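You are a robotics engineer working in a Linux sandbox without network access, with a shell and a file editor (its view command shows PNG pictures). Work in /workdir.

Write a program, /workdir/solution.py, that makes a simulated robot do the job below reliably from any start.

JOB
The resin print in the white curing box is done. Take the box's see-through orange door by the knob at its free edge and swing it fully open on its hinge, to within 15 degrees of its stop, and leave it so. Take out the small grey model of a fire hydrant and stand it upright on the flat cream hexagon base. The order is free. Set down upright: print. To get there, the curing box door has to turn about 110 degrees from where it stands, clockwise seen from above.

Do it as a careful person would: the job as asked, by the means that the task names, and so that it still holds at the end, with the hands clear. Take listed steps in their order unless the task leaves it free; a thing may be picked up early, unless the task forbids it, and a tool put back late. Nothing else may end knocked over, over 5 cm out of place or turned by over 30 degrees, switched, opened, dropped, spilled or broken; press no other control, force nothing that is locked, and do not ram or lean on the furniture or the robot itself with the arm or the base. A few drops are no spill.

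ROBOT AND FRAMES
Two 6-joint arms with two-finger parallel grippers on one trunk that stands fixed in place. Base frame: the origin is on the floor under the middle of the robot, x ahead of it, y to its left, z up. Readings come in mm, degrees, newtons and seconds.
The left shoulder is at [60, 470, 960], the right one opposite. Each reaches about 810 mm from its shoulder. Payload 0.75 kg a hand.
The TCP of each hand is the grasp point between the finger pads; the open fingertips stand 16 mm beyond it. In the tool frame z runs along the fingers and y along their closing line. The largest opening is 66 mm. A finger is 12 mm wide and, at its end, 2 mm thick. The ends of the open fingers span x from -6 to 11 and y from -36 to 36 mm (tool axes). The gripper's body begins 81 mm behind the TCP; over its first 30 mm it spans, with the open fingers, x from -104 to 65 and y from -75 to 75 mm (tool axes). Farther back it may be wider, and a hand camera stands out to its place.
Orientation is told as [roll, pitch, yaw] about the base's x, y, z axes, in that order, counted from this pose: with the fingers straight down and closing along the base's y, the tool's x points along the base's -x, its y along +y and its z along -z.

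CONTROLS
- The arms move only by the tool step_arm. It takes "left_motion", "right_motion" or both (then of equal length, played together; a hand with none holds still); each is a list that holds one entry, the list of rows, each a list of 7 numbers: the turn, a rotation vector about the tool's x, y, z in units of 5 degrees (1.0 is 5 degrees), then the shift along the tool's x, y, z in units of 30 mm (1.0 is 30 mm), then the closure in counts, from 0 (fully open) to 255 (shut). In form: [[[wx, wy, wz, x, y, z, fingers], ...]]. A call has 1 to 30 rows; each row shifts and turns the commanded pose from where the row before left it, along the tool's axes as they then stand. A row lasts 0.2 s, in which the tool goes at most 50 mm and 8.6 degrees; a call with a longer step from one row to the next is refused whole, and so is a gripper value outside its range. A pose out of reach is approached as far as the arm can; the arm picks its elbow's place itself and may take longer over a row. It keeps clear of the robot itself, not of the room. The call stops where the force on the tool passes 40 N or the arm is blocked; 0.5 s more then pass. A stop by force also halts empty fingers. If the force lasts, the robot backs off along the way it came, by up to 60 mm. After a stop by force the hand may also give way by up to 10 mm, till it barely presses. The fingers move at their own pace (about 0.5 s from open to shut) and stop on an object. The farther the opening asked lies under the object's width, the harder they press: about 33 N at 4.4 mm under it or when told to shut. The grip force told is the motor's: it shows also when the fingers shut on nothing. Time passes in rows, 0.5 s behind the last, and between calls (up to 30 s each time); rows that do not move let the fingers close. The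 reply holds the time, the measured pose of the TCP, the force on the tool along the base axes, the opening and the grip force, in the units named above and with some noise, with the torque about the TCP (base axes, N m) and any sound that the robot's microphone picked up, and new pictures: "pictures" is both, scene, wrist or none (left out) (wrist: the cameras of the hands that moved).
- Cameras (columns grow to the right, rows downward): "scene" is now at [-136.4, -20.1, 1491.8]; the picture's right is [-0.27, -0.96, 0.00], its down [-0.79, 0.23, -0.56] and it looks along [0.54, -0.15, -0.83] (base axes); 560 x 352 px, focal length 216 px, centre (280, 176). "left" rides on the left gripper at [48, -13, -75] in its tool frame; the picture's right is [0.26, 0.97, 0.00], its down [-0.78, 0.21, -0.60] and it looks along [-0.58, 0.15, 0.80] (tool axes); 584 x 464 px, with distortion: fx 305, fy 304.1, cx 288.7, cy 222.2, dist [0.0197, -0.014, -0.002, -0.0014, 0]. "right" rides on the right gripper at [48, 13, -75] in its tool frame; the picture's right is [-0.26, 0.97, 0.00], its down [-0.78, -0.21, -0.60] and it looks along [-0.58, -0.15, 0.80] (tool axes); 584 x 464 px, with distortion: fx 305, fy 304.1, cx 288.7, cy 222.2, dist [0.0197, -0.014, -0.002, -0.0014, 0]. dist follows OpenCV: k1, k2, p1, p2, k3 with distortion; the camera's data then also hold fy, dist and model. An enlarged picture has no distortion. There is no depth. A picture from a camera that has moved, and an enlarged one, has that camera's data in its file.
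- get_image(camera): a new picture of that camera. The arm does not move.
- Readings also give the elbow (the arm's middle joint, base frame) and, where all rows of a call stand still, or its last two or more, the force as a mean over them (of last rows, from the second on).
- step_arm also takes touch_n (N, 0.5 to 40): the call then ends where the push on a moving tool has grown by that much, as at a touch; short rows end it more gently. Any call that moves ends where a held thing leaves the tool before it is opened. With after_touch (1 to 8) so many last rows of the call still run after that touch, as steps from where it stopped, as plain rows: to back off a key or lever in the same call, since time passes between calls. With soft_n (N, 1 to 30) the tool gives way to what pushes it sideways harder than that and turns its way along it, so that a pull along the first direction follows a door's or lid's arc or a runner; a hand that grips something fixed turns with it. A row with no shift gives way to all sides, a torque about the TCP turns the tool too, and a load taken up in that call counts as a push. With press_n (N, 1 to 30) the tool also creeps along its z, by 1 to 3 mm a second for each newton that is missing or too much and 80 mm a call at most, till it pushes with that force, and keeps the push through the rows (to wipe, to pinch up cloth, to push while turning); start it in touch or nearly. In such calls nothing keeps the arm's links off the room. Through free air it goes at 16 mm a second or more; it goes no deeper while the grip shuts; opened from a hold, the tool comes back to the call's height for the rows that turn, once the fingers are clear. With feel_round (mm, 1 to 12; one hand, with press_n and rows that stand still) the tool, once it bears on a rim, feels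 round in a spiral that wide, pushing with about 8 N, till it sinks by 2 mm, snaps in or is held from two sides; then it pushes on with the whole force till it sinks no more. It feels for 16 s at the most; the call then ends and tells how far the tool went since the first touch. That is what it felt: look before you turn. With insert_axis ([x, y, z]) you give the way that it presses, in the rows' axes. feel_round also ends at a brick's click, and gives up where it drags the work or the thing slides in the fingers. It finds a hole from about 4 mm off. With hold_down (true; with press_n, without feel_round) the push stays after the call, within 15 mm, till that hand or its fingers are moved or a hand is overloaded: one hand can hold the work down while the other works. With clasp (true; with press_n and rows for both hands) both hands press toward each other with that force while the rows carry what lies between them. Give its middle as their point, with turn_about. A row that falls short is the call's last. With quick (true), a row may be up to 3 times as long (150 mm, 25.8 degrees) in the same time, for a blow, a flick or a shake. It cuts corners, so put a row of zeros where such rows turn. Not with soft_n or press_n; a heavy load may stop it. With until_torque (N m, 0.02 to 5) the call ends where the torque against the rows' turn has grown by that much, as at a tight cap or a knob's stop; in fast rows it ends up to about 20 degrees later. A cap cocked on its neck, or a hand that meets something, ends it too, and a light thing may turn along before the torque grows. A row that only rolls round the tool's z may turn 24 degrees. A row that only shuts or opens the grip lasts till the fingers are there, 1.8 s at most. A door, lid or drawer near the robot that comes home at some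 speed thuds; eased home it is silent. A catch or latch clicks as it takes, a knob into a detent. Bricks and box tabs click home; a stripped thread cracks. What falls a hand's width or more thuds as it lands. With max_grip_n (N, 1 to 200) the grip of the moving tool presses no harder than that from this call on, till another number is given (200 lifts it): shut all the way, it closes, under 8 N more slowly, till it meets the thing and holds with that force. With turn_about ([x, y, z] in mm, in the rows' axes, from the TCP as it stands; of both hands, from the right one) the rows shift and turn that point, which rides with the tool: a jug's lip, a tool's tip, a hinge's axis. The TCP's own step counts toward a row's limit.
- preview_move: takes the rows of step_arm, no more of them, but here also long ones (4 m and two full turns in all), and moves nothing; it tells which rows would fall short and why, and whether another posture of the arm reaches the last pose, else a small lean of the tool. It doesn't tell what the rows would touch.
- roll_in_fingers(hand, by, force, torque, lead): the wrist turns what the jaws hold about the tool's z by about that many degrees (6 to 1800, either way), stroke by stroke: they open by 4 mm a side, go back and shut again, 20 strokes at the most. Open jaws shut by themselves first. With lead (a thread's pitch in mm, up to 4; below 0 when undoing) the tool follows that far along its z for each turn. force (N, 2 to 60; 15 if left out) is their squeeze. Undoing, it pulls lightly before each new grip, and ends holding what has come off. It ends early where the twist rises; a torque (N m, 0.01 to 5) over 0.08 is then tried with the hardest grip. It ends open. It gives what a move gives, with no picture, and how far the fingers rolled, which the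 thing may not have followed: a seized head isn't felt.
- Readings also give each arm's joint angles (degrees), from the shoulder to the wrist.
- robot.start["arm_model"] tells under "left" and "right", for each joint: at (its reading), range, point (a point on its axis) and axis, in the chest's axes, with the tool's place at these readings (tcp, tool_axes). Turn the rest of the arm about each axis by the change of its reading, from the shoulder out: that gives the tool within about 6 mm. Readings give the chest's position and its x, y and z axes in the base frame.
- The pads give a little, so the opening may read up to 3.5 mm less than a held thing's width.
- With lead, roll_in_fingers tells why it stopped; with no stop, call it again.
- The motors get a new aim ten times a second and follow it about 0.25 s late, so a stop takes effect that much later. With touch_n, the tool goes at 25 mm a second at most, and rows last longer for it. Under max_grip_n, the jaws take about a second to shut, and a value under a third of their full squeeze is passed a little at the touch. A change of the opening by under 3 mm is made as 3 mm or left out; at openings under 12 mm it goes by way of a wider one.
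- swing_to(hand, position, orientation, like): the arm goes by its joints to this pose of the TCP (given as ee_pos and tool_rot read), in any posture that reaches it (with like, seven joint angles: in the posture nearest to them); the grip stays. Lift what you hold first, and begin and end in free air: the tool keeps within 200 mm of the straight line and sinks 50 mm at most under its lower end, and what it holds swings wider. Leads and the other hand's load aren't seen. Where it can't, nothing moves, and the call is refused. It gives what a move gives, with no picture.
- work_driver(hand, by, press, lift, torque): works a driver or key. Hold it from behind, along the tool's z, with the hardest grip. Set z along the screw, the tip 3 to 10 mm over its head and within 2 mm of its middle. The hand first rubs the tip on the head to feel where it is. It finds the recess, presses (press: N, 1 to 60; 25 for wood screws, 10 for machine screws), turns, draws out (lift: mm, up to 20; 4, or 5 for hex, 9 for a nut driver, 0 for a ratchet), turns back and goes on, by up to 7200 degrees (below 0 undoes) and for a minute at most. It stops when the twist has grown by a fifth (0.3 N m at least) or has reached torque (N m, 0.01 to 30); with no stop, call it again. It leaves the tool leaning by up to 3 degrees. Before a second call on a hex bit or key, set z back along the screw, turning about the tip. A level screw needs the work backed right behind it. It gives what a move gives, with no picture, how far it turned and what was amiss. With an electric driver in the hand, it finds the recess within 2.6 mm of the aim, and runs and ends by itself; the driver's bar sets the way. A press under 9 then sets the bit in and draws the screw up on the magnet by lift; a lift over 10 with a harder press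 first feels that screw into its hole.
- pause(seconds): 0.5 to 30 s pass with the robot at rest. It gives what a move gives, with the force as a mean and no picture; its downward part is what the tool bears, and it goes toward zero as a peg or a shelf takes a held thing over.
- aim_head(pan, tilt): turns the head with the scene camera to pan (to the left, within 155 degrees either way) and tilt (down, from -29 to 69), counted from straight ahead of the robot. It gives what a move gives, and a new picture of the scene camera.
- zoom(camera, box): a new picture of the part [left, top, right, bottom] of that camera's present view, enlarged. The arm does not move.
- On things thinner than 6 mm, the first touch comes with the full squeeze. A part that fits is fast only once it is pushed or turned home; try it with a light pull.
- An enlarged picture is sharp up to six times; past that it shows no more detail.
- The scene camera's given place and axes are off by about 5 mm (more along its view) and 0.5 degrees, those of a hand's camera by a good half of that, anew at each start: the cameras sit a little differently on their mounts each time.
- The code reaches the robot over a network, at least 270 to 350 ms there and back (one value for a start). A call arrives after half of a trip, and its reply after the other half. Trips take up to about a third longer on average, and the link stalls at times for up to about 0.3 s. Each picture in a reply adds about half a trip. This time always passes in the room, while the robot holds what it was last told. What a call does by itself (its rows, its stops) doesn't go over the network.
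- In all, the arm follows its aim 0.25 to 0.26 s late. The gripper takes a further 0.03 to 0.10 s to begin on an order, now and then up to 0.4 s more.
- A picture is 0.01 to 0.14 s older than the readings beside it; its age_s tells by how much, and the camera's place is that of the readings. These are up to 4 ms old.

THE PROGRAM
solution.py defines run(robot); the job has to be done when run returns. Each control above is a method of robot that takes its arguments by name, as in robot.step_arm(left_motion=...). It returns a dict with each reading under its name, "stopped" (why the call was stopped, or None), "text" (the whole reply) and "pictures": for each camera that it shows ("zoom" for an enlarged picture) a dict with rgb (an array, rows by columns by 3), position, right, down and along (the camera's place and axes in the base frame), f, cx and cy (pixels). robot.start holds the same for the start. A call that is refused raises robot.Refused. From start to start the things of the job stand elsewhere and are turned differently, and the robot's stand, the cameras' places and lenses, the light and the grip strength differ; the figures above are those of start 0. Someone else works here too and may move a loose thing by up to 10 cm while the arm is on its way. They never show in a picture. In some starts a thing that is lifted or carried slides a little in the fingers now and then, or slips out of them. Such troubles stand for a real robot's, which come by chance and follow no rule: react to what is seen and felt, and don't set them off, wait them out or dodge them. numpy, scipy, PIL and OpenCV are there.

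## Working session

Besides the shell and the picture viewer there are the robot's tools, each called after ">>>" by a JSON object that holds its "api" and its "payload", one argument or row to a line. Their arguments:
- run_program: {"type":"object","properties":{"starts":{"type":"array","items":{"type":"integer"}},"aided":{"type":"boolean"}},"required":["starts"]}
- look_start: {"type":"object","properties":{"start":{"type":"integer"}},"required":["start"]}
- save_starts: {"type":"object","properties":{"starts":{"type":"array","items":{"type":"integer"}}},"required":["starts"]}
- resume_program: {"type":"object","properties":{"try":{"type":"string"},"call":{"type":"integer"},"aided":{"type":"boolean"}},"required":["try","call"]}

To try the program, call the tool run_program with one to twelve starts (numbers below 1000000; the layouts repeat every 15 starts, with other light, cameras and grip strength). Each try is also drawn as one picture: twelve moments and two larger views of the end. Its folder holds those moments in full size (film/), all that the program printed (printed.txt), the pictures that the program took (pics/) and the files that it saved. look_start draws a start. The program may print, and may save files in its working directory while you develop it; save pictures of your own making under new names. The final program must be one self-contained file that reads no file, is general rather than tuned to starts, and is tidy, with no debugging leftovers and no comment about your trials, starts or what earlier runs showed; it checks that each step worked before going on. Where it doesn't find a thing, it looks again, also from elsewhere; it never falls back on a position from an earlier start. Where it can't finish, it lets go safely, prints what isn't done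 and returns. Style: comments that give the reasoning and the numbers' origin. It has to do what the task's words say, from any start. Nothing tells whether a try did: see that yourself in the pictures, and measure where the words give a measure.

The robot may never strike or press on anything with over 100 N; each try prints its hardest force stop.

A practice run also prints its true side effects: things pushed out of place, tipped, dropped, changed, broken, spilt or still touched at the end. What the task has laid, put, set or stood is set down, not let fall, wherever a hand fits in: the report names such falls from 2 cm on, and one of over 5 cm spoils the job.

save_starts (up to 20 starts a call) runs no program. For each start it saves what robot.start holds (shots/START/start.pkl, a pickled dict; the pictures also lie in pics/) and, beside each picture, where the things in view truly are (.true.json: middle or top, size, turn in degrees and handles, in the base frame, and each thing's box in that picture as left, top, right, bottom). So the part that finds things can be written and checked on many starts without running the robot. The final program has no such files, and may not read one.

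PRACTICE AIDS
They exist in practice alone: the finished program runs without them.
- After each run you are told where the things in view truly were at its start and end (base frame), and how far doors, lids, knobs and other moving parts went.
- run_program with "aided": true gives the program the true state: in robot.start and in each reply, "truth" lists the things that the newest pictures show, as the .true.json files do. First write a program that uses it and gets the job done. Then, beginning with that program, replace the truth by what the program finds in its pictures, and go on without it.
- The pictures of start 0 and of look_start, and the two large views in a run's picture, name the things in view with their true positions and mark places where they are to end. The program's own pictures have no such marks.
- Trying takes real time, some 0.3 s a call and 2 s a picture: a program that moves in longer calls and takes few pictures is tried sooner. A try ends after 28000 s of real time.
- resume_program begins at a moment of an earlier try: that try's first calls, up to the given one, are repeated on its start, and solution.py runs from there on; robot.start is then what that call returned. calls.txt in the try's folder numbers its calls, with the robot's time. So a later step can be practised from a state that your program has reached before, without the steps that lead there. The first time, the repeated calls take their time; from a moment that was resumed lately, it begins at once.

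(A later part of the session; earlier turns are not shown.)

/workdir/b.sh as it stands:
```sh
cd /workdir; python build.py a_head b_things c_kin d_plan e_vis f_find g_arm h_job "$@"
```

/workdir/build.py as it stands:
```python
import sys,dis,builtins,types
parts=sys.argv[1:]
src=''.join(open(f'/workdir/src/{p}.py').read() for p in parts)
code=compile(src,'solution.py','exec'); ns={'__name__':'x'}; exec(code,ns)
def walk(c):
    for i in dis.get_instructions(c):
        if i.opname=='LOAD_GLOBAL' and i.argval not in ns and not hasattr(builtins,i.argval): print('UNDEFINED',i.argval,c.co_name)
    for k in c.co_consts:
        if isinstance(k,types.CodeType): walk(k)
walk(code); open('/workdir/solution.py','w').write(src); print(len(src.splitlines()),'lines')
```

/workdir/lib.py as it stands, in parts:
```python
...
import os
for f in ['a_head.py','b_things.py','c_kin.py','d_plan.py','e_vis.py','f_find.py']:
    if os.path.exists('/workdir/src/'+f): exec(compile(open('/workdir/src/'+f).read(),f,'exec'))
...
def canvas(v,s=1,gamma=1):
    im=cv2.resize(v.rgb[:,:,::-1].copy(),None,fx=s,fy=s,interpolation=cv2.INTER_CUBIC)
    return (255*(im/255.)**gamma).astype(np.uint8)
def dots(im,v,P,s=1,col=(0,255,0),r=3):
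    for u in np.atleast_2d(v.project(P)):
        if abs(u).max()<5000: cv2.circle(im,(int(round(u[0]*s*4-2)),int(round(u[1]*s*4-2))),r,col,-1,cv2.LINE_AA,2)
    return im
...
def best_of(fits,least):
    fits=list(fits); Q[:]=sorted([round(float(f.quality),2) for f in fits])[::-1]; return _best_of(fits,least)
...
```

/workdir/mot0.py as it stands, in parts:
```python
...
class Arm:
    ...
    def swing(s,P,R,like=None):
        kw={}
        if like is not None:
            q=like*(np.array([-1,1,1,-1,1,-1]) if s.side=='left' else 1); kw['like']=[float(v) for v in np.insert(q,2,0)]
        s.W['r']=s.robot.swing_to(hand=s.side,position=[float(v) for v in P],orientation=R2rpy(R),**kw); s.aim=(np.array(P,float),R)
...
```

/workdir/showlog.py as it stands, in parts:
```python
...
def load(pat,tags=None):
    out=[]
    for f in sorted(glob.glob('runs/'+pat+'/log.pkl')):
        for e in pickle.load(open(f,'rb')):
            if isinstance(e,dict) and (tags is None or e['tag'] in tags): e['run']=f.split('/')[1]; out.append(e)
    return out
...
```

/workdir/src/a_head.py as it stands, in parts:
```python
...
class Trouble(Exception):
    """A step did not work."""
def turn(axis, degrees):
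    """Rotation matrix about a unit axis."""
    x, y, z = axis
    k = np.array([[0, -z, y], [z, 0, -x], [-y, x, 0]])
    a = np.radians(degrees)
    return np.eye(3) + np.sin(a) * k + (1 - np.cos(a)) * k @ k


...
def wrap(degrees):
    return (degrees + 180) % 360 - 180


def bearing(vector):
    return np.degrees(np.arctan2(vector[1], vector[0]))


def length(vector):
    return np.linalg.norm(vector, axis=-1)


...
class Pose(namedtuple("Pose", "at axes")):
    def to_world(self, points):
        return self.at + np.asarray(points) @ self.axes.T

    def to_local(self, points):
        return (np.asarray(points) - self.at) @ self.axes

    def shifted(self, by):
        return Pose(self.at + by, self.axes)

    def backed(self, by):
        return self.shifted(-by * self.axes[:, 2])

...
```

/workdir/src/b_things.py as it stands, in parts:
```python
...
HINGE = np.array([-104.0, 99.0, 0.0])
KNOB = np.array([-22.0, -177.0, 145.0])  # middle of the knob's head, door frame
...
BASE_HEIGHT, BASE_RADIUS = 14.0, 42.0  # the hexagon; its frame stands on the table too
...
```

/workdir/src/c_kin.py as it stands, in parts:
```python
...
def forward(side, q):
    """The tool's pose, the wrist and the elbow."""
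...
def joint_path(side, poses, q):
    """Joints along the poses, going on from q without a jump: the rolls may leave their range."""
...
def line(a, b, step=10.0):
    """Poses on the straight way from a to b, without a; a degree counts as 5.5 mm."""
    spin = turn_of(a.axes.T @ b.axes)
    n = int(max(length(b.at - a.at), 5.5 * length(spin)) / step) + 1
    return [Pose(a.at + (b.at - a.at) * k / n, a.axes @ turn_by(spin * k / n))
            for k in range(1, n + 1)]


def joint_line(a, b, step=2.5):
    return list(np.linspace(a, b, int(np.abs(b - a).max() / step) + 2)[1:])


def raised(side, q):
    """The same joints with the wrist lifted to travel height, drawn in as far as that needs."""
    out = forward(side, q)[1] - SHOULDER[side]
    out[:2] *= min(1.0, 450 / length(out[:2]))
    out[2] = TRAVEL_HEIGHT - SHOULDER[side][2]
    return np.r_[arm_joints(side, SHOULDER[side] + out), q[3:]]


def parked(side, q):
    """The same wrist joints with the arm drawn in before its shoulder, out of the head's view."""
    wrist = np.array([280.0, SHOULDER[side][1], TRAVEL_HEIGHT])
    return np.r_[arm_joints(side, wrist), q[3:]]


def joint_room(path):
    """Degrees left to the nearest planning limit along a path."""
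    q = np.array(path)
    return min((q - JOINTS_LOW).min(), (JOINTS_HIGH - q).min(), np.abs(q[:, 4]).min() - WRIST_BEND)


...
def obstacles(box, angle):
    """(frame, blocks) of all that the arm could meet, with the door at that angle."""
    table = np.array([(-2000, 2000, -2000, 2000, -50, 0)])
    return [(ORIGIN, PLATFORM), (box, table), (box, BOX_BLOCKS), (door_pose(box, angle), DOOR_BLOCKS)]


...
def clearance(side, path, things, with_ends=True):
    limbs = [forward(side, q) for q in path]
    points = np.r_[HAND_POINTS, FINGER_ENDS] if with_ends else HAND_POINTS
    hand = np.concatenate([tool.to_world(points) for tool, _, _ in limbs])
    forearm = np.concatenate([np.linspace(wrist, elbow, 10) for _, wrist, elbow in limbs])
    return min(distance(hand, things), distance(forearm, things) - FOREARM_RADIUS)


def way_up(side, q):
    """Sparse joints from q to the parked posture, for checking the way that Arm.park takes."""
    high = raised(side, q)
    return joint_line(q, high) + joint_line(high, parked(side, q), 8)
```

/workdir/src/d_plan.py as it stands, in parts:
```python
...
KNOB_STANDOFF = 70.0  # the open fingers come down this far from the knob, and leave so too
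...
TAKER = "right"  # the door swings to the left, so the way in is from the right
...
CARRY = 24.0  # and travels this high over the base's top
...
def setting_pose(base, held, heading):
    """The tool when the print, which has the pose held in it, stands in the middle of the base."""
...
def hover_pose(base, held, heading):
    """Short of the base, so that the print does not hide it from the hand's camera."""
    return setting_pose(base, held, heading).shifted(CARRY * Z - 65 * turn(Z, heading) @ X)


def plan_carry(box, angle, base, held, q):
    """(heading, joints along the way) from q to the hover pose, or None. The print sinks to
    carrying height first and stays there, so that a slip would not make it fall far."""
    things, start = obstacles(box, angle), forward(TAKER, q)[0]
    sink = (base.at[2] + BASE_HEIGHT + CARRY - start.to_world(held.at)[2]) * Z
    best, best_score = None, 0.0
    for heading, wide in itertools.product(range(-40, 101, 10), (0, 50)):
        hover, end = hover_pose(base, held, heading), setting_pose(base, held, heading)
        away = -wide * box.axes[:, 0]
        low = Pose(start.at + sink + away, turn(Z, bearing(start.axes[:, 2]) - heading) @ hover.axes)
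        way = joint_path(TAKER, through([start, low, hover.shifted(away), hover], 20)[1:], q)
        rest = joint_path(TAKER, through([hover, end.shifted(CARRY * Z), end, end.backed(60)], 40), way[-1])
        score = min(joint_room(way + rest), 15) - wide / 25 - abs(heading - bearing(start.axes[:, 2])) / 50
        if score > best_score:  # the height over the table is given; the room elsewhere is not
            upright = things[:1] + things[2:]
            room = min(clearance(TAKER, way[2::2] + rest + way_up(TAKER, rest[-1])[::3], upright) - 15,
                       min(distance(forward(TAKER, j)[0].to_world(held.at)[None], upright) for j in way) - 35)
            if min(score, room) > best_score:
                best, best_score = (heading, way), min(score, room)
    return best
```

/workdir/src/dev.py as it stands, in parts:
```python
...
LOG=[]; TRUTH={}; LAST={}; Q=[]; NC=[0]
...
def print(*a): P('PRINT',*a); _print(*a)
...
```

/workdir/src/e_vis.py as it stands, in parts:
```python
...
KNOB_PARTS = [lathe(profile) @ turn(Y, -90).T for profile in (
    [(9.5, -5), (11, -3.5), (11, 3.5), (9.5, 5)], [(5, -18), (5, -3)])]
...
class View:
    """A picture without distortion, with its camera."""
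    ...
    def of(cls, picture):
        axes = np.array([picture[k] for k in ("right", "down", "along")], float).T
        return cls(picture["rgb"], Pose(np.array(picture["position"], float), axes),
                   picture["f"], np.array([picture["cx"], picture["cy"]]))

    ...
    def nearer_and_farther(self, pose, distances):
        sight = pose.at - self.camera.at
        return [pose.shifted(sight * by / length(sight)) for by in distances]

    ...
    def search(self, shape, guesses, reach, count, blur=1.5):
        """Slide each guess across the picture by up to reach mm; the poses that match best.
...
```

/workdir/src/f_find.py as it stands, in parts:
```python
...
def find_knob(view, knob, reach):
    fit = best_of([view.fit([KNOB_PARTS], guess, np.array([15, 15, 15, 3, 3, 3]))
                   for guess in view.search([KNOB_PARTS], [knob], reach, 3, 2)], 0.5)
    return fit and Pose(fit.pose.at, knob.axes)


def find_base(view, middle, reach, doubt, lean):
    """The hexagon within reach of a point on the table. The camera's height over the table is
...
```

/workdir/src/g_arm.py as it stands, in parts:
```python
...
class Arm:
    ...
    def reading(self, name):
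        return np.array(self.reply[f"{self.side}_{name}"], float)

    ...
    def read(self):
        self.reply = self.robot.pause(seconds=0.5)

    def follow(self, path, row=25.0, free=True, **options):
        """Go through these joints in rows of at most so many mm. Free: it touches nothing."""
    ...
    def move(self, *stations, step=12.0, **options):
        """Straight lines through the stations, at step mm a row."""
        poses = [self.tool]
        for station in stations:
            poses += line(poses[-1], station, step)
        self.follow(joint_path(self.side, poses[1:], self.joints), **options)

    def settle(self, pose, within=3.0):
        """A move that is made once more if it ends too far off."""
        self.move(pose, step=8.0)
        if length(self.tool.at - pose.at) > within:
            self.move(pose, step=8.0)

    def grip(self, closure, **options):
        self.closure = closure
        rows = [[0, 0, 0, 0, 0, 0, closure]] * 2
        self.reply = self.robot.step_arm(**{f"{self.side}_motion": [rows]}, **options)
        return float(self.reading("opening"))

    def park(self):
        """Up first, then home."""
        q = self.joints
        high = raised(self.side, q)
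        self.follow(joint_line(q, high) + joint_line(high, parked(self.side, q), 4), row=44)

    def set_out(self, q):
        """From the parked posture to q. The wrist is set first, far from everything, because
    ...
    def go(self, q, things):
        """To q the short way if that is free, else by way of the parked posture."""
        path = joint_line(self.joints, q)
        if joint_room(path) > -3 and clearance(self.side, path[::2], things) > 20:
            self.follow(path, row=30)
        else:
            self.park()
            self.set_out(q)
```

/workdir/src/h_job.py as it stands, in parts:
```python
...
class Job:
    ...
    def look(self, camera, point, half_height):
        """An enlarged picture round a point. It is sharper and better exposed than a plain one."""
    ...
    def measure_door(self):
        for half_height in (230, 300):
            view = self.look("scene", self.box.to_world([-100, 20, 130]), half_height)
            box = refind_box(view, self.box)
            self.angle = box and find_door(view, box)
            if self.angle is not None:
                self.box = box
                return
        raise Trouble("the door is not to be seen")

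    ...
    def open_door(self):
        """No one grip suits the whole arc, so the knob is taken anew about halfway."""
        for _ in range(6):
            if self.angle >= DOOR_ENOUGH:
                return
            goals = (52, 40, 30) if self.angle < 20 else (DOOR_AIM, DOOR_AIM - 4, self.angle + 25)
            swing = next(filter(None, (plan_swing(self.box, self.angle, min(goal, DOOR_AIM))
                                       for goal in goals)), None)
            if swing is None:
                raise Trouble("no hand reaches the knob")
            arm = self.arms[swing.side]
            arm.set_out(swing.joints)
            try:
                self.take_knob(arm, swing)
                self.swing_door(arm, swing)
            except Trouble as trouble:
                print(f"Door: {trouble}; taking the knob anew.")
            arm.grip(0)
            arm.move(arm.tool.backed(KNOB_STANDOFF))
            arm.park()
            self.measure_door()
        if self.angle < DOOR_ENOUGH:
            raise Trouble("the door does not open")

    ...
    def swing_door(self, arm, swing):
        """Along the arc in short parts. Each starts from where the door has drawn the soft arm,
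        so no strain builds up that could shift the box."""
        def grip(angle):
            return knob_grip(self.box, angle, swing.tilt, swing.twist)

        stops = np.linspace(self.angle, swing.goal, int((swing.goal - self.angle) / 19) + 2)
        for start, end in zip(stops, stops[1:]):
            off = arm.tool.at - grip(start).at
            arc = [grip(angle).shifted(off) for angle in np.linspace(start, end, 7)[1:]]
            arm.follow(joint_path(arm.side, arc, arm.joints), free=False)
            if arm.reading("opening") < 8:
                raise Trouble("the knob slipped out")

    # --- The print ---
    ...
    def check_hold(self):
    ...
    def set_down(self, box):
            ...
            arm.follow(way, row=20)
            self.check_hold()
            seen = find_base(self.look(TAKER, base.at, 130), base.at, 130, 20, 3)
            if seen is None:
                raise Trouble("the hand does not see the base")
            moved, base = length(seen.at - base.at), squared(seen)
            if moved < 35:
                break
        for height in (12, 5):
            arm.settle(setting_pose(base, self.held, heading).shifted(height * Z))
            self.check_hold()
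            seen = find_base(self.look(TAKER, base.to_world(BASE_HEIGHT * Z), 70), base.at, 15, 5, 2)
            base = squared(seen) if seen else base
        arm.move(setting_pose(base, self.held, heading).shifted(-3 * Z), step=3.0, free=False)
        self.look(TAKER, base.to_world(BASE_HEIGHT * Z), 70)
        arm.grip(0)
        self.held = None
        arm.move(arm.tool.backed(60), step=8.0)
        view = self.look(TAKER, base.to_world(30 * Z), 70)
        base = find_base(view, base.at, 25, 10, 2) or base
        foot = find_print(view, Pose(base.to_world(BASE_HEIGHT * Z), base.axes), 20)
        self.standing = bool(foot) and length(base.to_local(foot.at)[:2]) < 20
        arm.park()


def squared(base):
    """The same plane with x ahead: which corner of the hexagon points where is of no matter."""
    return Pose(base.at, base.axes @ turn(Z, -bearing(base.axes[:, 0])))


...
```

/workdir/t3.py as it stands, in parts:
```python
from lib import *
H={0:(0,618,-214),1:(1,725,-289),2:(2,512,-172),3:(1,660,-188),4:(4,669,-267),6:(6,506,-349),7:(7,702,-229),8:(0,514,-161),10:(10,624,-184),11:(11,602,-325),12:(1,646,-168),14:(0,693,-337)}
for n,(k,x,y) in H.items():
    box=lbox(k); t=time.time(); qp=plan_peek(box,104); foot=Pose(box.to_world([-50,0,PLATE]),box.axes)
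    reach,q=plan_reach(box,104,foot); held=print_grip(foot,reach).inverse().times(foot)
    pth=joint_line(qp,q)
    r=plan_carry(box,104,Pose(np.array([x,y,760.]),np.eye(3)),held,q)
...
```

```bash
cd /workdir/src; python - <<'E'
def sub(f,a,b):
    s=open(f).read(); assert a in s,(f,a); open(f,'w').write(s.replace(a,b))
sub('f_find.py','''    fit = best_of([view.fit([KNOB_PARTS], guess, np.array([15, 15, 15, 3, 3, 3]))
                   for guess in view.search([KNOB_PARTS], [knob], reach, 3, 2)], 0.5)''','''    guesses = view.nearer_and_farther(knob, (-25, -12, 0, 12, 25))
    fit = best_of([view.fit([KNOB_PARTS], guess, np.array([15, 15, 15, 3, 3, 3]))
                   for guess in view.search([KNOB_PARTS], guesses, reach, 6, 2)], 0.55)''')
sub('d_plan.py','itertools.product(range(-40, 101, 10), (0, 50))','itertools.product(range(-40, 101, 5), (0, 40))')
sub('d_plan.py',"way[2::2] + rest + way_up(TAKER, rest[-1])[::3], upright) - 15","way[2::2] + rest, upright) - 12")
sub('d_plan.py',"CARRY * Z - 65 * turn","CARRY * Z - 80 * turn")
sub('c_kin.py','''    return joint_line(q, high) + joint_line(high, parked(side, q), 8)
''','''    return joint_line(q, high) + joint_line(high, parked(side, q), 8)


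def way_clear(side, q, things):
    """The shortest retreat from q after which the way up is free, else the one with most room."""
    tool, options = forward(side, q)[0], []
    for back, up in ((0, 0), (50, 0), (100, 0), (50, 100), (100, 100), (150, 0), (150, 100)):
        path = joint_path(side, line(tool, tool.backed(back).shifted(up * Z), 20), q)
        if joint_room(path) > min(joint_room([q]), 0) - 5:
            options.append((clearance(side, path[3:] + way_up(side, path[-1]), things), path))
            if options[-1][0] > 25:
                break
    return max(options, key=lambda option: option[0])[1]
''')
sub('g_arm.py','''    def park(self):
        """Up first, then home."""
        q = self.joints
        high = raised(self.side, q)
        self.follow(joint_line(q, high) + joint_line(high, parked(self.side, q), 4), row=44)
''','''    def park(self, things=()):
        """Clear of the things, then up, then home."""
        path = way_clear(self.side, self.joints, things)
        high = raised(self.side, path[-1])
        self.follow(path + joint_line(path[-1], high) + joint_line(high, parked(self.side, high), 4), row=44)
''')
sub('g_arm.py','''            self.park()
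            self.set_out(q)''','''            self.park(things)
            self.set_out(q)''')
sub('h_job.py','''        stops = np.linspace(self.angle, swing.goal, int((swing.goal - self.angle) / 19) + 2)
        for start, end in zip(stops, stops[1:]):
            off = arm.tool.at - grip(start).at
            arc = [grip(angle).shifted(off) for angle in np.linspace(start, end, 7)[1:]]
            arm.follow(joint_path(arm.side, arc, arm.joints), free=False)
            if arm.reading("opening") < 8:
                raise Trouble("the knob slipped out")
''','''        misreading = arm.tool.at - grip(self.angle).at
        for _ in range(8):
            knob = self.box.to_local(arm.tool.at - misreading) - HINGE
            self.angle = wrap(bearing(KNOB) - bearing(knob))
            left = swing.goal - self.angle
            if left < 3:
                break
            off = arm.tool.at - grip(self.angle).at
            part = np.linspace(0, left / np.ceil(left / 20), 7)[1:]
            arc = [grip(self.angle + more).shifted(off) for more in part]
            arm.follow(joint_path(arm.side, arc, arm.joints), free=False)
            if arm.reading("opening") < 8:
                raise Trouble("the knob slipped out")
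''')
sub('h_job.py','''            arm.move(arm.tool.backed(KNOB_STANDOFF))
            arm.park()''','''            arm.move(arm.tool.backed(KNOB_STANDOFF))
            arm.park(obstacles(self.box, self.angle))''')
sub('h_job.py','''        for height in (12, 5):
            arm.settle(setting_pose(base, self.held, heading).shifted(height * Z))
            self.check_hold()
            seen = find_base(self.look(TAKER, base.to_world(BASE_HEIGHT * Z), 70), base.at, 15, 5, 2)
            base = squared(seen) if seen else base
        arm.move(setting_pose(base, self.held, heading).shifted(-3 * Z), step=3.0, free=False)
        self.look(TAKER, base.to_world(BASE_HEIGHT * Z), 70)
''','''        arm.move(setting_pose(base, self.held, heading).shifted(CARRY * Z))
        arm.settle(setting_pose(base, self.held, heading).shifted(12 * Z))
        self.check_hold()
        end = setting_pose(base, self.held, heading)
        for depth in (2, 5, 8, 11, 14):
            arm.move(end.shifted(-depth * Z), step=4.0, free=False)
            if arm.tool.at[2] - end.at[2] + depth > 2:
                break
        self.look(TAKER, base.to_world(BASE_HEIGHT * Z), 70)
''')
sub('h_job.py','''length(base.to_local(foot.at)[:2]) < 20
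        arm.park()''','''length(base.to_local(foot.at)[:2]) < 20
        arm.park(obstacles(box, self.angle))''')
sub('h_job.py',"self.box = box\n                return","self.box, self.angle = box, max(self.angle, 0.0)\n                return")
E
cd ..; sh b.sh dev; python t3.py | cut -c1-200 | awk '{print $1, $(NF-10), $(NF-9),$(NF-8),$(NF-7),$(NF-6),$(NF-5),$(NF-4),$(NF-3),$(NF-2),$(NF-1),$NF}'; cat > t5.py <<'E'
from lib import *
# replay logged finder calls with the present finders
def un(x): return Pose(*x[1:]) if isinstance(x,tuple) and x and isinstance(x[0],str) else x
names=sys.argv[2].split(',')
for e in load(sys.argv[1]):
    for name,a,r,q in e.get('calls',[]):
        if name in names:
            n=globals()[name](View.of(e['pic']),*map(un,a)); r=un(r)
            d=(n.at-r.at) if isinstance(n,Pose) and isinstance(r,Pose) else (n if not isinstance(n,Pose) else 'new', r if not isinstance(r,Pose) else 'old')
            print(e['run'],e['n'],name,q[:2],'->',Q[:3],d)
E
python t5.py '012*' find_knob
```

```text
1108 lines
0 42 (10, [34, 30, 111, -124, 23, -40], 13, 10) 0.9
1 40 (35, [5, 41, 90, 91, 24, 70], 19, 8) 0.7
2 40 (25, [40, 21, 131, -153, 28, -15], 17, 12) 0.9
3 40 (50, [12, 39, 94, 90, 30, 65], 14, 8) 0.6
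4 40 (0, [29, 34, 104, -108, 24, -52], 19, 11) 0.7
6 40 (0, [31, 15, 145, -138, 38, -17], 19, 16) 0.8
7 38 (50, [8, 44, 80, 63, 34, 90], 18, 1) 0.6
8 42 (25, [41, 22, 128, -150, 26, -18], 10, 10) 0.8
10 40 (10, [37, 33, 107, -114, 24, -47], 15, 7) 0.7
11 40 (-5, [29, 25, 122, -119, 31, -36], 20, 23) 0.8
12 40 (55, [13, 39, 93, 86, 33, 66], 13, 8) 0.6
14 42 (-5, [21, 35, 102, -109, 22, -53], 20, 10) 0.7
012_start6 8 find_knob [0.64, 0.36] -> [0.97, 0.73, 0.7] [-13.2  -1.3   8.7]
012_start6 10 find_knob [0.6, 0.33] -> [0.94, 0.64, 0.6] [-8.1  1.5  2.8]
012_start6 12 find_knob [0.99, 0.33] -> [0.99, 0.99, 0.49] [0. 0. 0.]
012_start6 14 find_knob [0.92, 0.34] -> [0.92, 0.92, 0.48] [0. 0. 0.]
012_start6 28 find_knob [0.47, 0.44] -> [0.98, 0.83, 0.44] ('new', None)
012_start6 29 find_knob [0.56, 0.38] -> [0.86, 0.85, 0.56] [ 12.8 -12.   -3.1]
012_start6 31 find_knob [0.42, 0.4] -> [0.81, 0.8, 0.49] ('new', None)
012_start6 32 find_knob [0.89, 0.39] -> [0.89, 0.89, 0.53] [ 0.1 -0.1  0. ]
012_start6 34 find_knob [0.89, 0.42] -> [0.89, 0.64, 0.58] [0. 0. 0.]
012_start6 36 find_knob [0.88, 0.4] -> [0.89, 0.88, 0.65] [-0.  0. -0.]
012_start6 48 find_knob [0.97, 0.36] -> [0.97, 0.85, 0.66] [0. 0. 0.]
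012_start6 50 find_knob [0.97, 0.31] -> [0.99, 0.97, 0.97] [ 0. -0.  0.]
012_start6 52 find_knob [0.96, 0.35] -> [0.96, 0.52, 0.51] [0. 0. 0.]
```

```bash
cd /workdir; sed -i 's/view.nearer_and_farther(knob, (-25, -12, 0, 12, 25))/view.nearer_and_farther(knob, range(-30, 31, 10))/; s/guesses, reach, 6, 2)\], 0.55)/guesses, reach, 6, 2)], 0.68)/' src/f_find.py; sh b.sh dev
```

```text
1108 lines
```

>>> {"api": "run_program", "payload": {
  "starts": [0,1,2,7],
  "aided": true
}}

```text
start 0: the program ran to its end; ended at 163 s after 78 calls; force stops 0; side effects: none; picture: runs/013_start0/film.png
truly, at the start (base frame, mm): curing box door middle [473.0, -27.0, 906.0], turned to 0.0 degrees (shut 0.0, open 110.0); bare hexagon base middle [618.0, -214.0, 767.0], turned -30.0 degrees; curing box middle [544.0, 49.0, 877.0], turned 45.0 degrees
truly, at the end (base frame, mm): curing box door middle [311.0, -5.0, 906.0], turned to 105.4 degrees (shut 0.0, open 110.0); hydrant print middle [616.0, -209.0, 802.0], turned 11.0 degrees; bare hexagon base middle [618.0, -214.0, 767.0], turned -30.0 degrees
truly, parts that move: curing box door turns from 0 (shut) to 110 (open) degrees: 0 at the start, 0 to 105.4 on the way, 105.4 at the end; start key slides from 0 (shut) to 2 (open) mm: -0 at the start, -0 to -0 on the way, -0 at the end; shaker switch turns from -9 (shut) to 9 (open) degrees: -9 at the start, -9 to -9 on the way, -9 at the end; shaker cup slides from 0 (shut) to 4 (open) mm: -0 at the start, -0 to -0 on the way, -0 at the end; turntable switch turns from -9 (shut) to 9 (open) degrees: -9 at the start, -9 to -9 on the way, -9 at the end; curing plate turns from 0 (shut) to 360 (open) degrees: 0 at the start, -0.1 to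 0.5 on the way, 0.5 at the end
106.99003107650968 True

start 1: the program crashed; ended at 151 s after 69 calls; force stops 0; side effects: fresh hydrant is still touched; cure box is still touched; picture: runs/013_start1/film.png
truly, at the start (base frame, mm): curing box door middle [509.0, -63.0, 906.0], turned to 0.0 degrees (shut 0.0, open 110.0); bare hexagon base middle [725.0, -289.0, 767.0], turned -119.0 degrees; curing box middle [580.0, 14.0, 877.0], turned 45.0 degrees
truly, at the end (base frame, mm): curing box door middle [345.0, -39.0, 906.0], turned to 106.5 degrees (shut 0.0, open 110.0); hydrant print middle [590.0, 29.0, 851.0], turned 46.0 degrees; bare hexagon base middle [725.0, -289.0, 767.0], turned -119.0 degrees; curing box middle [579.0, 14.0, 878.0], turned 45.0 degrees; curing plate middle [579.0, 14.0, 821.0], turned to -2.1 degrees (shut 0.0, open 360.0); curing box cord middle [859.0, 255.0, 771.0]; turntable platter middle [979.0, 124.0, 801.0], turned to -0.0 degrees (shut 0.0, open 360.0); display turntable middle [976.0, 120.0, 778.0], turned 45.0 degrees; shaker cup middle [965.0, -145.0, 841.0], slid to -0.0 (shut 0.0, open 4.0); paint shaker middle [965.0, -145.0, 795.0], turned 45.0 degrees
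truly, parts that move: curing box door turns from 0 (shut) to 110 (open) degrees: 0 at the start, 0 to 106.5 on the way, 106.5 at the end; start key slides from 0 (shut) to 2 (open) mm: -0 at the start, -0 to -0 on the way, -0 at the end; shaker switch turns from -9 (shut) to 9 (open) degrees: -9 at the start, -9 to -9 on the way, -9 at the end; shaker cup slides from 0 (shut) to 4 (open) mm: -0 at the start, -0 to -0 on the way, -0 at the end; turntable switch turns from -9 (shut) to 9 (open) degrees: -9 at the start, -9 to -9 on the way, -9 at the end; curing plate turns from 0 (shut) to 360 (open) degrees: 0 at the start, -2.1 to 0 on the way, -2.1 at the end; turntable platter turns from 0 (shut) to 360 (open) degrees: -0 at the start, -0 to -0 on the way, -0 at the end
Print: the print is no longer where it was; backing out.
Traceback (most recent call last):
  File "solution.py", line 1107, in run
    try: _run(Rec(robot))
         ~~~~^^^^^^^^^^^^
  File "solution.py", line 1048, in run
    job.set_down(job.take_print())
                 ~~~~~~~~~~~~~~^^
  File "solution.py", line 947, in take_print
    box, done = self.reach_in(arm, box, foot, reach)
                ~~~~~~~~~~~~~^^^^^^^^^^^^^^^^^^^^^^^
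  File "solution.py", line 987, in reach_in
    arm.settle(stations[1], 2.0)
    ~~~~~~~~~~^^^^^^^^^^^^^^^^^^
  File "solution.py", line 766, in settle
    self.move(pose, step=8.0)
    ~~~~~~~~~^^^^^^^^^^^^^^^^
  File "solution.py", line 762, in move
    self.follow(joint_path(self.side, poses[1:], self.joints), **options)
    ~~~~~~~~~~~^^^^^^^^^^^^^^^^^^^^^^^^^^^^^^^^^^^^^^^^^^^^^^^^^^^^^^^^^^
  File "solution.py", line 1077, in follow
    try: _follow(self,path,**kw)
         ~~~~~~~^^^^^^^^^^^^^^^^
  File "solution.py", line 753, in follow
    raise Trouble(f"the {self.side} arm stopped: {self.reply['stopped'] or 'fell short'}")
<run_path>.Trouble: the right arm stopped: fell short

start 2: the program ran to its end; ended at 157 s after 77 calls; force stops 0; side effects: none; picture: runs/013_start2/film.png
truly, at the start (base frame, mm): curing box door middle [465.0, -4.0, 906.0], turned to 0.0 degrees (shut 0.0, open 110.0); bare hexagon base middle [512.0, -172.0, 767.0], turned -169.0 degrees; start key middle [470.0, -60.0, 793.0], slid to -0.0 (shut 0.0, open 2.0); curing box middle [570.0, 0.0, 877.0], turned 0.0 degrees; rough round base middle [660.0, -195.0, 764.0], turned 0.0 degrees
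truly, at the end (base frame, mm): curing box door middle [368.0, 129.0, 906.0], turned to 106.1 degrees (shut 0.0, open 110.0); hydrant print middle [509.0, -170.0, 802.0], turned 25.0 degrees; bare hexagon base middle [512.0, -172.0, 767.0], turned -170.0 degrees
truly, parts that move: curing box door turns from 0 (shut) to 110 (open) degrees: 0 at the start, 0 to 106.1 on the way, 106.1 at the end; start key slides from 0 (shut) to 2 (open) mm: -0 at the start, -0 to -0 on the way, -0 at the end; shaker cup slides from 0 (shut) to 4 (open) mm: -0 at the start, -0 to -0 on the way, -0 at the end; turntable switch turns from -9 (shut) to 9 (open) degrees: -9 at the start, -9 to -9 on the way, -9 at the end; curing plate turns from 0 (shut) to 360 (open) degrees: 0 at the start, 0 to 3.3 on the way, 3.3 at the end
103.76975296249945 True

start 7: the program crashed; ended at 129 s after 58 calls; force stops 0; side effects: none; picture: runs/013_start7/film.png
truly, at the start (base frame, mm): curing box door middle [544.0, -27.0, 906.0], turned to 0.0 degrees (shut 0.0, open 110.0); bare hexagon base middle [702.0, -229.0, 767.0], turned -72.0 degrees; curing box middle [615.0, 49.0, 877.0], turned 45.0 degrees; start key middle [587.0, -64.0, 793.0], slid to -0.0 (shut 0.0, open 2.0)
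truly, at the end (base frame, mm): curing box door middle [380.0, -2.0, 906.0], turned to 107.0 degrees (shut 0.0, open 110.0); hydrant print middle [638.0, 50.0, 851.0], turned 45.0 degrees; bare hexagon base middle [702.0, -229.0, 767.0], turned -72.0 degrees; start key middle [587.0, -64.0, 793.0], slid to -0.0 (shut 0.0, open 2.0); curing box middle [615.0, 49.0, 877.0], turned 45.0 degrees; curing plate middle [615.0, 49.0, 821.0], turned to 0.1 degrees (shut 0.0, open 360.0); rough round base middle [817.0, -25.0, 764.0], turned 45.0 degrees
truly, parts that move: curing box door turns from 0 (shut) to 110 (open) degrees: 0 at the start, 0 to 107 on the way, 107 at the end; start key slides from 0 (shut) to 2 (open) mm: -0 at the start, -0 to -0 on the way, -0 at the end; shaker switch turns from -9 (shut) to 9 (open) degrees: -9 at the start, -9 to -9 on the way, -9 at the end; shaker cup slides from 0 (shut) to 4 (open) mm: -0 at the start, -0 to -0 on the way, -0 at the end; turntable switch turns from -9 (shut) to 9 (open) degrees: -9 at the start, -9 to -9 on the way, -9 at the end; curing plate turns from 0 (shut) to 360 (open) degrees: 0 at the start, 0 to 0.1 on the way, 0.1 at the end
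Print: the print is no longer where it was; backing out.
Traceback (most recent call last):
  File "solution.py", line 1107, in run
    try: _run(Rec(robot))
         ~~~~^^^^^^^^^^^^
  File "solution.py", line 1048, in run
    job.set_down(job.take_print())
                 ~~~~~~~~~~~~~~^^
  File "solution.py", line 944, in take_print
    raise Trouble("the hand does not fit in where the print stands")
<run_path>.Trouble: the hand does not fit in where the print stands
```

```bash
cd /workdir; sed -n '/plan_peek/,$p' runs/013_start1/dev.txt | cut -c1-170; echo; sed -n '/plan_peek/,$p' runs/013_start7/dev.txt | cut -c1-170 | tail -7; tail -8 runs/013_start1/calls.txt | cut -c1-300
```

```text
plan_peek [ 30.1   6.6 118.4  96.2  27.2  67.2] 0.1
  r #42 t=100.3 [ 437.7 -145.5  984.1] err [-1.2 -0.1 -1.2] [-0.2 -0.3  0.3] F [2 0 6] q [ 30   7 119  97  27  66] op 66.0
[12] find_chamber [0.74, 0.74, 0.74] [587.7  -0.6 763.5] moved [11.1 -7.4  3.1] [ 2.3  2.1 -4.1]
[12] find_print [0.81, 0.74, 0.33] [551.5 -36.5 827.8] moved [-38.4 -33.3   1.4] [ 0.1 -0.1  0. ]
plan_reach (Reach(heading=5, tilt=30, height=38, short=0), array([ 39.8,  26.7, 112.6, 159.9,  20.7,  18.5])) 0.2
  r #44 t=107.8 [472.6 -95.7 874.7] err [ 0.9  0.2 -0.5] [ 0.1  0.2 -0.2] F [-10 -12   5] q [ 40  27 112 160  21  19] op 66.0
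[13] find_chamber [0.82, 0.62, 0.59] [583.5  -4.8 755.5] moved [-4.2 -4.2 -7.9] [-0.7  0.8  0.2]
[13] find_print [0.86, 0.35, 0.25] [548.6 -39.8 820.3] moved [ 0.4  0.2 -0.4] [ 0.3 -0.3  0. ]
  r #46 t=110.8 [502.3 -68.  868.5] err [-0.7  1.7 -0.3] [-0.  -0.2  0.5] F [-12 -10   4] q [ 40  33 102 151  15  28] op 66.0
[14] find_chamber [0.63, 0.62, 0.62] [582.4  -3.  757.2] moved [-1.1  1.8  1.7] [ 0.1 -0.1 -0.4]
[14] find_print [0.25, 0.25, 0.24] None
PRINT Print: the print is no longer where it was; backing out.
  r #49 t=115.3 [466.  -95.7 870. ] err [-1.3  0.9 -1.3] [-0.1  0.1  0.2] F [13 10 -8] q [ 40  27 113 161  20  18] op 66.0
plan_peek [ 29.9   6.3 119.   99.1  25.3  69.4] 0.1
  r #50 t=121.5 [ 443.2 -149.3  983.9] err [-1.1  2.1 -0.5] [ 0.  -0.2  0.1] F [14 10 -5] q [ 30   6 119 100  25  68] op 66.0
[15] find_chamber [0.77, 0.72, 0.53] [587.1  -1.2 763.4] moved [4.8 1.8 6.1] [ 0.3 -0.4  0.3]
[15] find_print [0.78, 0.78, 0.78] [602.    8.6 827.5] moved [12.4 12.1  1.2] [ 0.  -0.1  0. ]
plan_reach (Reach(heading=5, tilt=33, height=38, short=0), array([ 39.7,  26. , 111. , 152.6,  15.4,  25.6])) 0.3
  r #52 t=128.2 [472.8 -96.4 876.2] err [ 0.9 -0.1  0.4] [-0.2  0.2  0.1] F [-10 -11   4] q [ 40  26 111 151  15  27] op 66.0
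[16] find_chamber [0.75, 0.75, 0.63] [582.9  -5.2 755.6] moved [-4.2 -4.  -7.8] [-0.7  0.8  0.2]
[16] find_print [0.18, 0.15, 0.11] None
  r #54 t=131.1 [496.2 -72.9 869.7] err [-1.6  1.6 -0.3] [ 0.2 -0.2  0.1] F [-11 -12   5] q [ 40  31 102 142  11  37] op 66.0
[17] find_chamber [0.61, 0.59, 0.59] [583.3  -2.8 757.3] moved [0.3 2.4 1.8] [ 0.6 -0.6 -0.8]
[17] find_print [0.28, 0.12, 0.11] None
  r #56 t=134.0 [523.6 -47.6 870.2] err [-0.8  0.2  0.5] [-0.1  0.1  0.3] F [ -9 -13   8] q [ 40  36  92 127   8  53] op 66.0
[18] find_chamber [0.63, 0.62, 0.62] [581.8  -0.9 759.8] moved [-1.4  1.9  2.5] [-0.1 -0.   0.2]
[18] find_print [0.69, 0.31, 0.19] [597.6   9.7 823.2] moved [ 0.6  0.6 -0.6] [ 0.2 -0.1  0. ]
  r #58 t=136.9 [550.2 -20.6 870.8] err [-1.9  0.2 -0.5] [-0.2  0.   0. ] F [-9 -8 10] q [ 41  42  80  78   6 102] op 66.0
[19] find_chamber [0.56, 0.56, 0.56] [583.2   3.9 764.6] moved [1.3 4.8 4.7] [ 0.6 -0.4 -0.3]
[19] find_print [0.64, 0.26, 0.25] [598.7  14.1 827.4] moved [ 0.2  0.4 -0.8] [-0.   0.1  0. ]
  r #60 t=139.7 [577.9  -9.4 872.7] err [-1.4 -0.1 -1.4] [0.1 0.1 0.1] F [-14  -6   9] q [ 40  47  71  53   8 127] op 66.0
[20] find_chamber [0.56, 0.56, 0.56] [581.5   8.1 767.1] moved [-1.7  4.2  2.5] [0.2 0.6 1.1]
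[20] find_print [0.68, 0.32, 0.28] [597.8  19.6 828.8] moved [ 0.3  1.1 -1. ] [ 1.3 -1.2  0. ]
  r #62 t=142.6 [599.   18.3 866.1] err [-0.5  0.5 -0.6] [-0.2 -0.1  0.1] F [-21 -14   6] q [ 40  55  55  31  14 149] op 66.0
[21] find_chamber [0.46, 0.46, 0.39] [579.5  11.9 767.1] moved [-2.   3.8  0. ] [ 0.5 -0.1  0.6]
[21] find_print [0.68, 0.37, 0.32] [595.2  22.5 828.8] moved [-0.4 -0.5 -0.1] [-0.  -0.7  0. ]
  r #64 t=144.6 [595.8  20.4 863.9] err [-1.2  0.  -2.8] [-0.4  0.4  0.2] F [18 12 -6] q [ 40  55  56  34  15 146] op 66.0
  r #65 t=145.9 [595.1  20.5 867.9] err [-1.9  0.1  1.2] [-0.1  0.1  0.2] F [ 16  10 -10] q [ 40  55  56  35  14 145] op 66.0
[22] find_chamber [0.43, 0.36, 0.33] [579.4  11.1 767.4] moved [-0.1 -0.8  0.3] [-0.3  0.7  0.5]
[22] find_print [0.68, 0.42, 0.23] [595.   21.6 828.8] moved [-0.8 -0.4 -0.1] [ 0.1 -0.8 -0. ]
   TEXT the right wrist leant on something, up to 17 N
[23] find_held [0.65, 0.64, 0.58] [594.6  20.4 829.7] moved [-0.3 -1.2  1. ] [-0.1 -1.2  1.9]
   TEXT the right wrist leant on something, up to 19 N
  r #69 t=151.0 [595.1  19.3 868.1] err [-0.4  0.1 -3.8] [-0.1  0.   0. ] F [10 10 -4] q [ 40  55  57  34  14 146] op 31.2

PRINT Print: the print is no longer where it was; backing out.
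  r #56 t=123.2 [497.9 -46.7 867.7] err [ 0.5 -0.4 -1. ] [ 0.   0.1 -0.2] F [15 12 -7] q [ 42  34  90  35  12 131] op 66.0
plan_peek [ 33.5  16.2 102.1  76.5  27.3  80.7] 0.1
  r #57 t=128.4 [470.6 -91.8 984.7] err [ 0.3 -0.5 -1.9] [-0.3 -0.1  0.1] F [14 10 -3] q [ 33  16 102  76  27  81] op 66.0
[18] find_chamber [0.73, 0.55, 0.5] [604.5  55.9 755.8] moved [-0.4 -0.7 -1.1] [ 0.7 -0.7 -0.2]
[18] find_print [0.77, 0.77, 0.76] [623.5  63.  820.5] moved [24.5  2.1  2.1] [ 0.2 -0.3 -0. ]
plan_reach None 0.2
62 142.6 s step_arm
63 142.9 s zoom
64 144.6 s step_arm
65 145.9 s step_arm
66 146.2 s zoom
67 148.7 s step_arm
68 149.1 s zoom
69 151.0 s step_arm
```

```bash
cd /workdir; ls runs/013_start1/film runs/013_start1/pics | head -40; python - <<'E'
import cv2
im=cv2.imread('/workdir/runs/013_start1/film.png'); cv2.imwrite('/workdir/tmp/m.png',cv2.resize(im[600:,:640],None,fx=2,fy=2,interpolation=cv2.INTER_CUBIC))
E
```

```text
runs/013_start1/film:
00_0s.png
01_10s.png
02_22s.png
03_39s.png
04_52s.png
05_64s.png
06_76s.png
07_86s.png
08_100s.png
09_122s.png
10_137s.png
11_151s.png

runs/013_start1/pics:
000_left.json
000_left.png
000_right.json
000_right.png
000_scene.json
000_scene.png
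004_scene.json
004_scene.png
005_zoom.json
005_zoom.png
006_zoom.json
006_zoom.png
011_zoom.json
011_zoom.png
013_zoom.json
013_zoom.png
015_zoom.json
015_zoom.png
028_zoom.json
028_zoom.png
033_zoom.json
033_zoom.png
035_zoom.json
035_zoom.png
037_zoom.json
```

View /workdir/tmp/m.png

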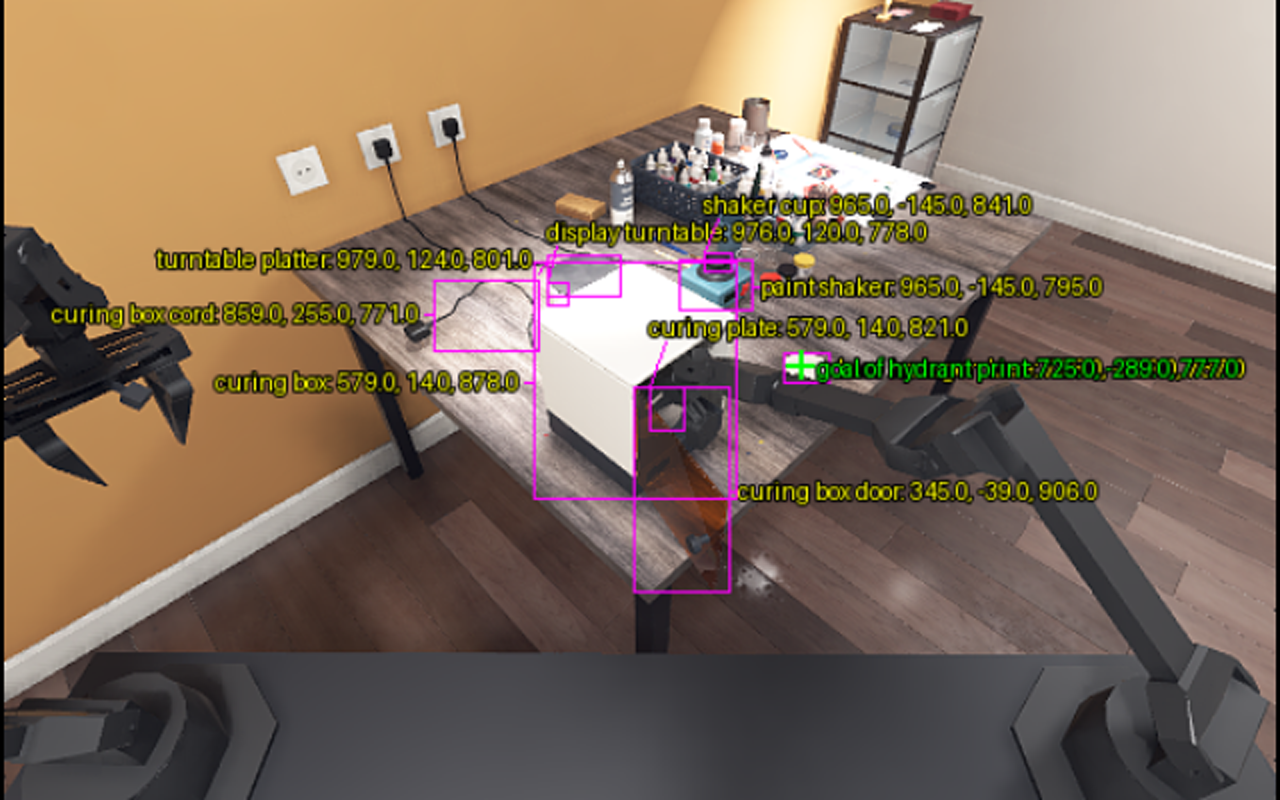

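```bash
cd /workdir; cat > src/x4.py <<'E'
def _run(robot):
    job=Job(robot)
    for a in job.arms.values(): a.park()
    job.lenses['scene']=View.of(robot.aim_head(pan=-15,tilt=30)['pictures']['scene'])
    arm=job.arms['right']; arm.read(); eye=job.lenses['scene'].camera.at
    for k,q6 in ((0,160),(1,90)):
        best=None
        for q4 in range(-160,161,2):
            q=np.array([62,-15,105,q4,15,q6.__float__()]); t,w,e=forward('right',q)
            link=t.axes@turn(Z,-q6); d=(w-eye)/length(w-eye)
            s=abs(link[:,1-k]@d)-abs(q4)/1000
            if best is None or s>best[0]: best=(s,q)
        arm.follow(joint_line(arm.joints,best[1],4),row=44); print(best)
        job.look('scene',arm.tool.backed(130).at,130); LOG[-1]['q']=arm.joints
E
sh b.sh dev x4
```

```text
1122 lines
```

>>> {"api": "run_program", "payload": {
  "starts": [6],
  "aided": true
}}

```text
start 6: the program ran to its end; ended at 27 s after 9 calls; force stops 0; side effects: none; picture: runs/014_start6/film.png
truly, at the start (base frame, mm): curing box door middle [465.0, -104.0, 906.0], turned to 0.0 degrees (shut 0.0, open 110.0); bare hexagon base middle [506.0, -349.0, 767.0], turned 138.0 degrees; curing box middle [570.0, -100.0, 877.0], turned 0.0 degrees
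truly, at the end (base frame, mm): curing box door middle [465.0, -104.0, 906.0], turned to 0.0 degrees (shut 0.0, open 110.0); bare hexagon base middle [506.0, -349.0, 767.0], turned 138.0 degrees
truly, parts that move: curing box door turns from 0 (shut) to 110 (open) degrees: 0 at the start, 0 to 0 on the way, 0 at the end
(np.float64(0.9633611690153671), array([ 62., -15., 105.,  32.,  15., 160.]))
(np.float64(0.9288462047991339), array([ 62., -15., 105., -50.,  15.,  90.]))
```

```bash
cd /workdir; cat > an12.py <<'E'
from lib import *
ims=[]
for k,e in enumerate(load('014*')):
    v=View.of(e['pic']); q=e['q']; t,w,el=forward('right',q); link=Pose(w,t.axes@turn(Z,-q[5])); s=2.6
    im=canvas(v,s,0.45)
    for a in range(-60,61,20):
        for z in range(-60,221,10):
            p=[a,0,z] if k==0 else [0,a,z]
            dots(im,v,link.to_world(p),s,(0,0,255) if a==0 else ((0,255,255) if z%50==0 else (0,255,0)),6)
    dots(im,v,link.to_world([70,0,0] if k==0 else [0,70,0]),s,(255,0,0),20)
    ims.append(im[100:830])
cv2.imwrite('tmp/m.png',np.vstack(ims))
E
python an12.py
```

```text
(no output)
```

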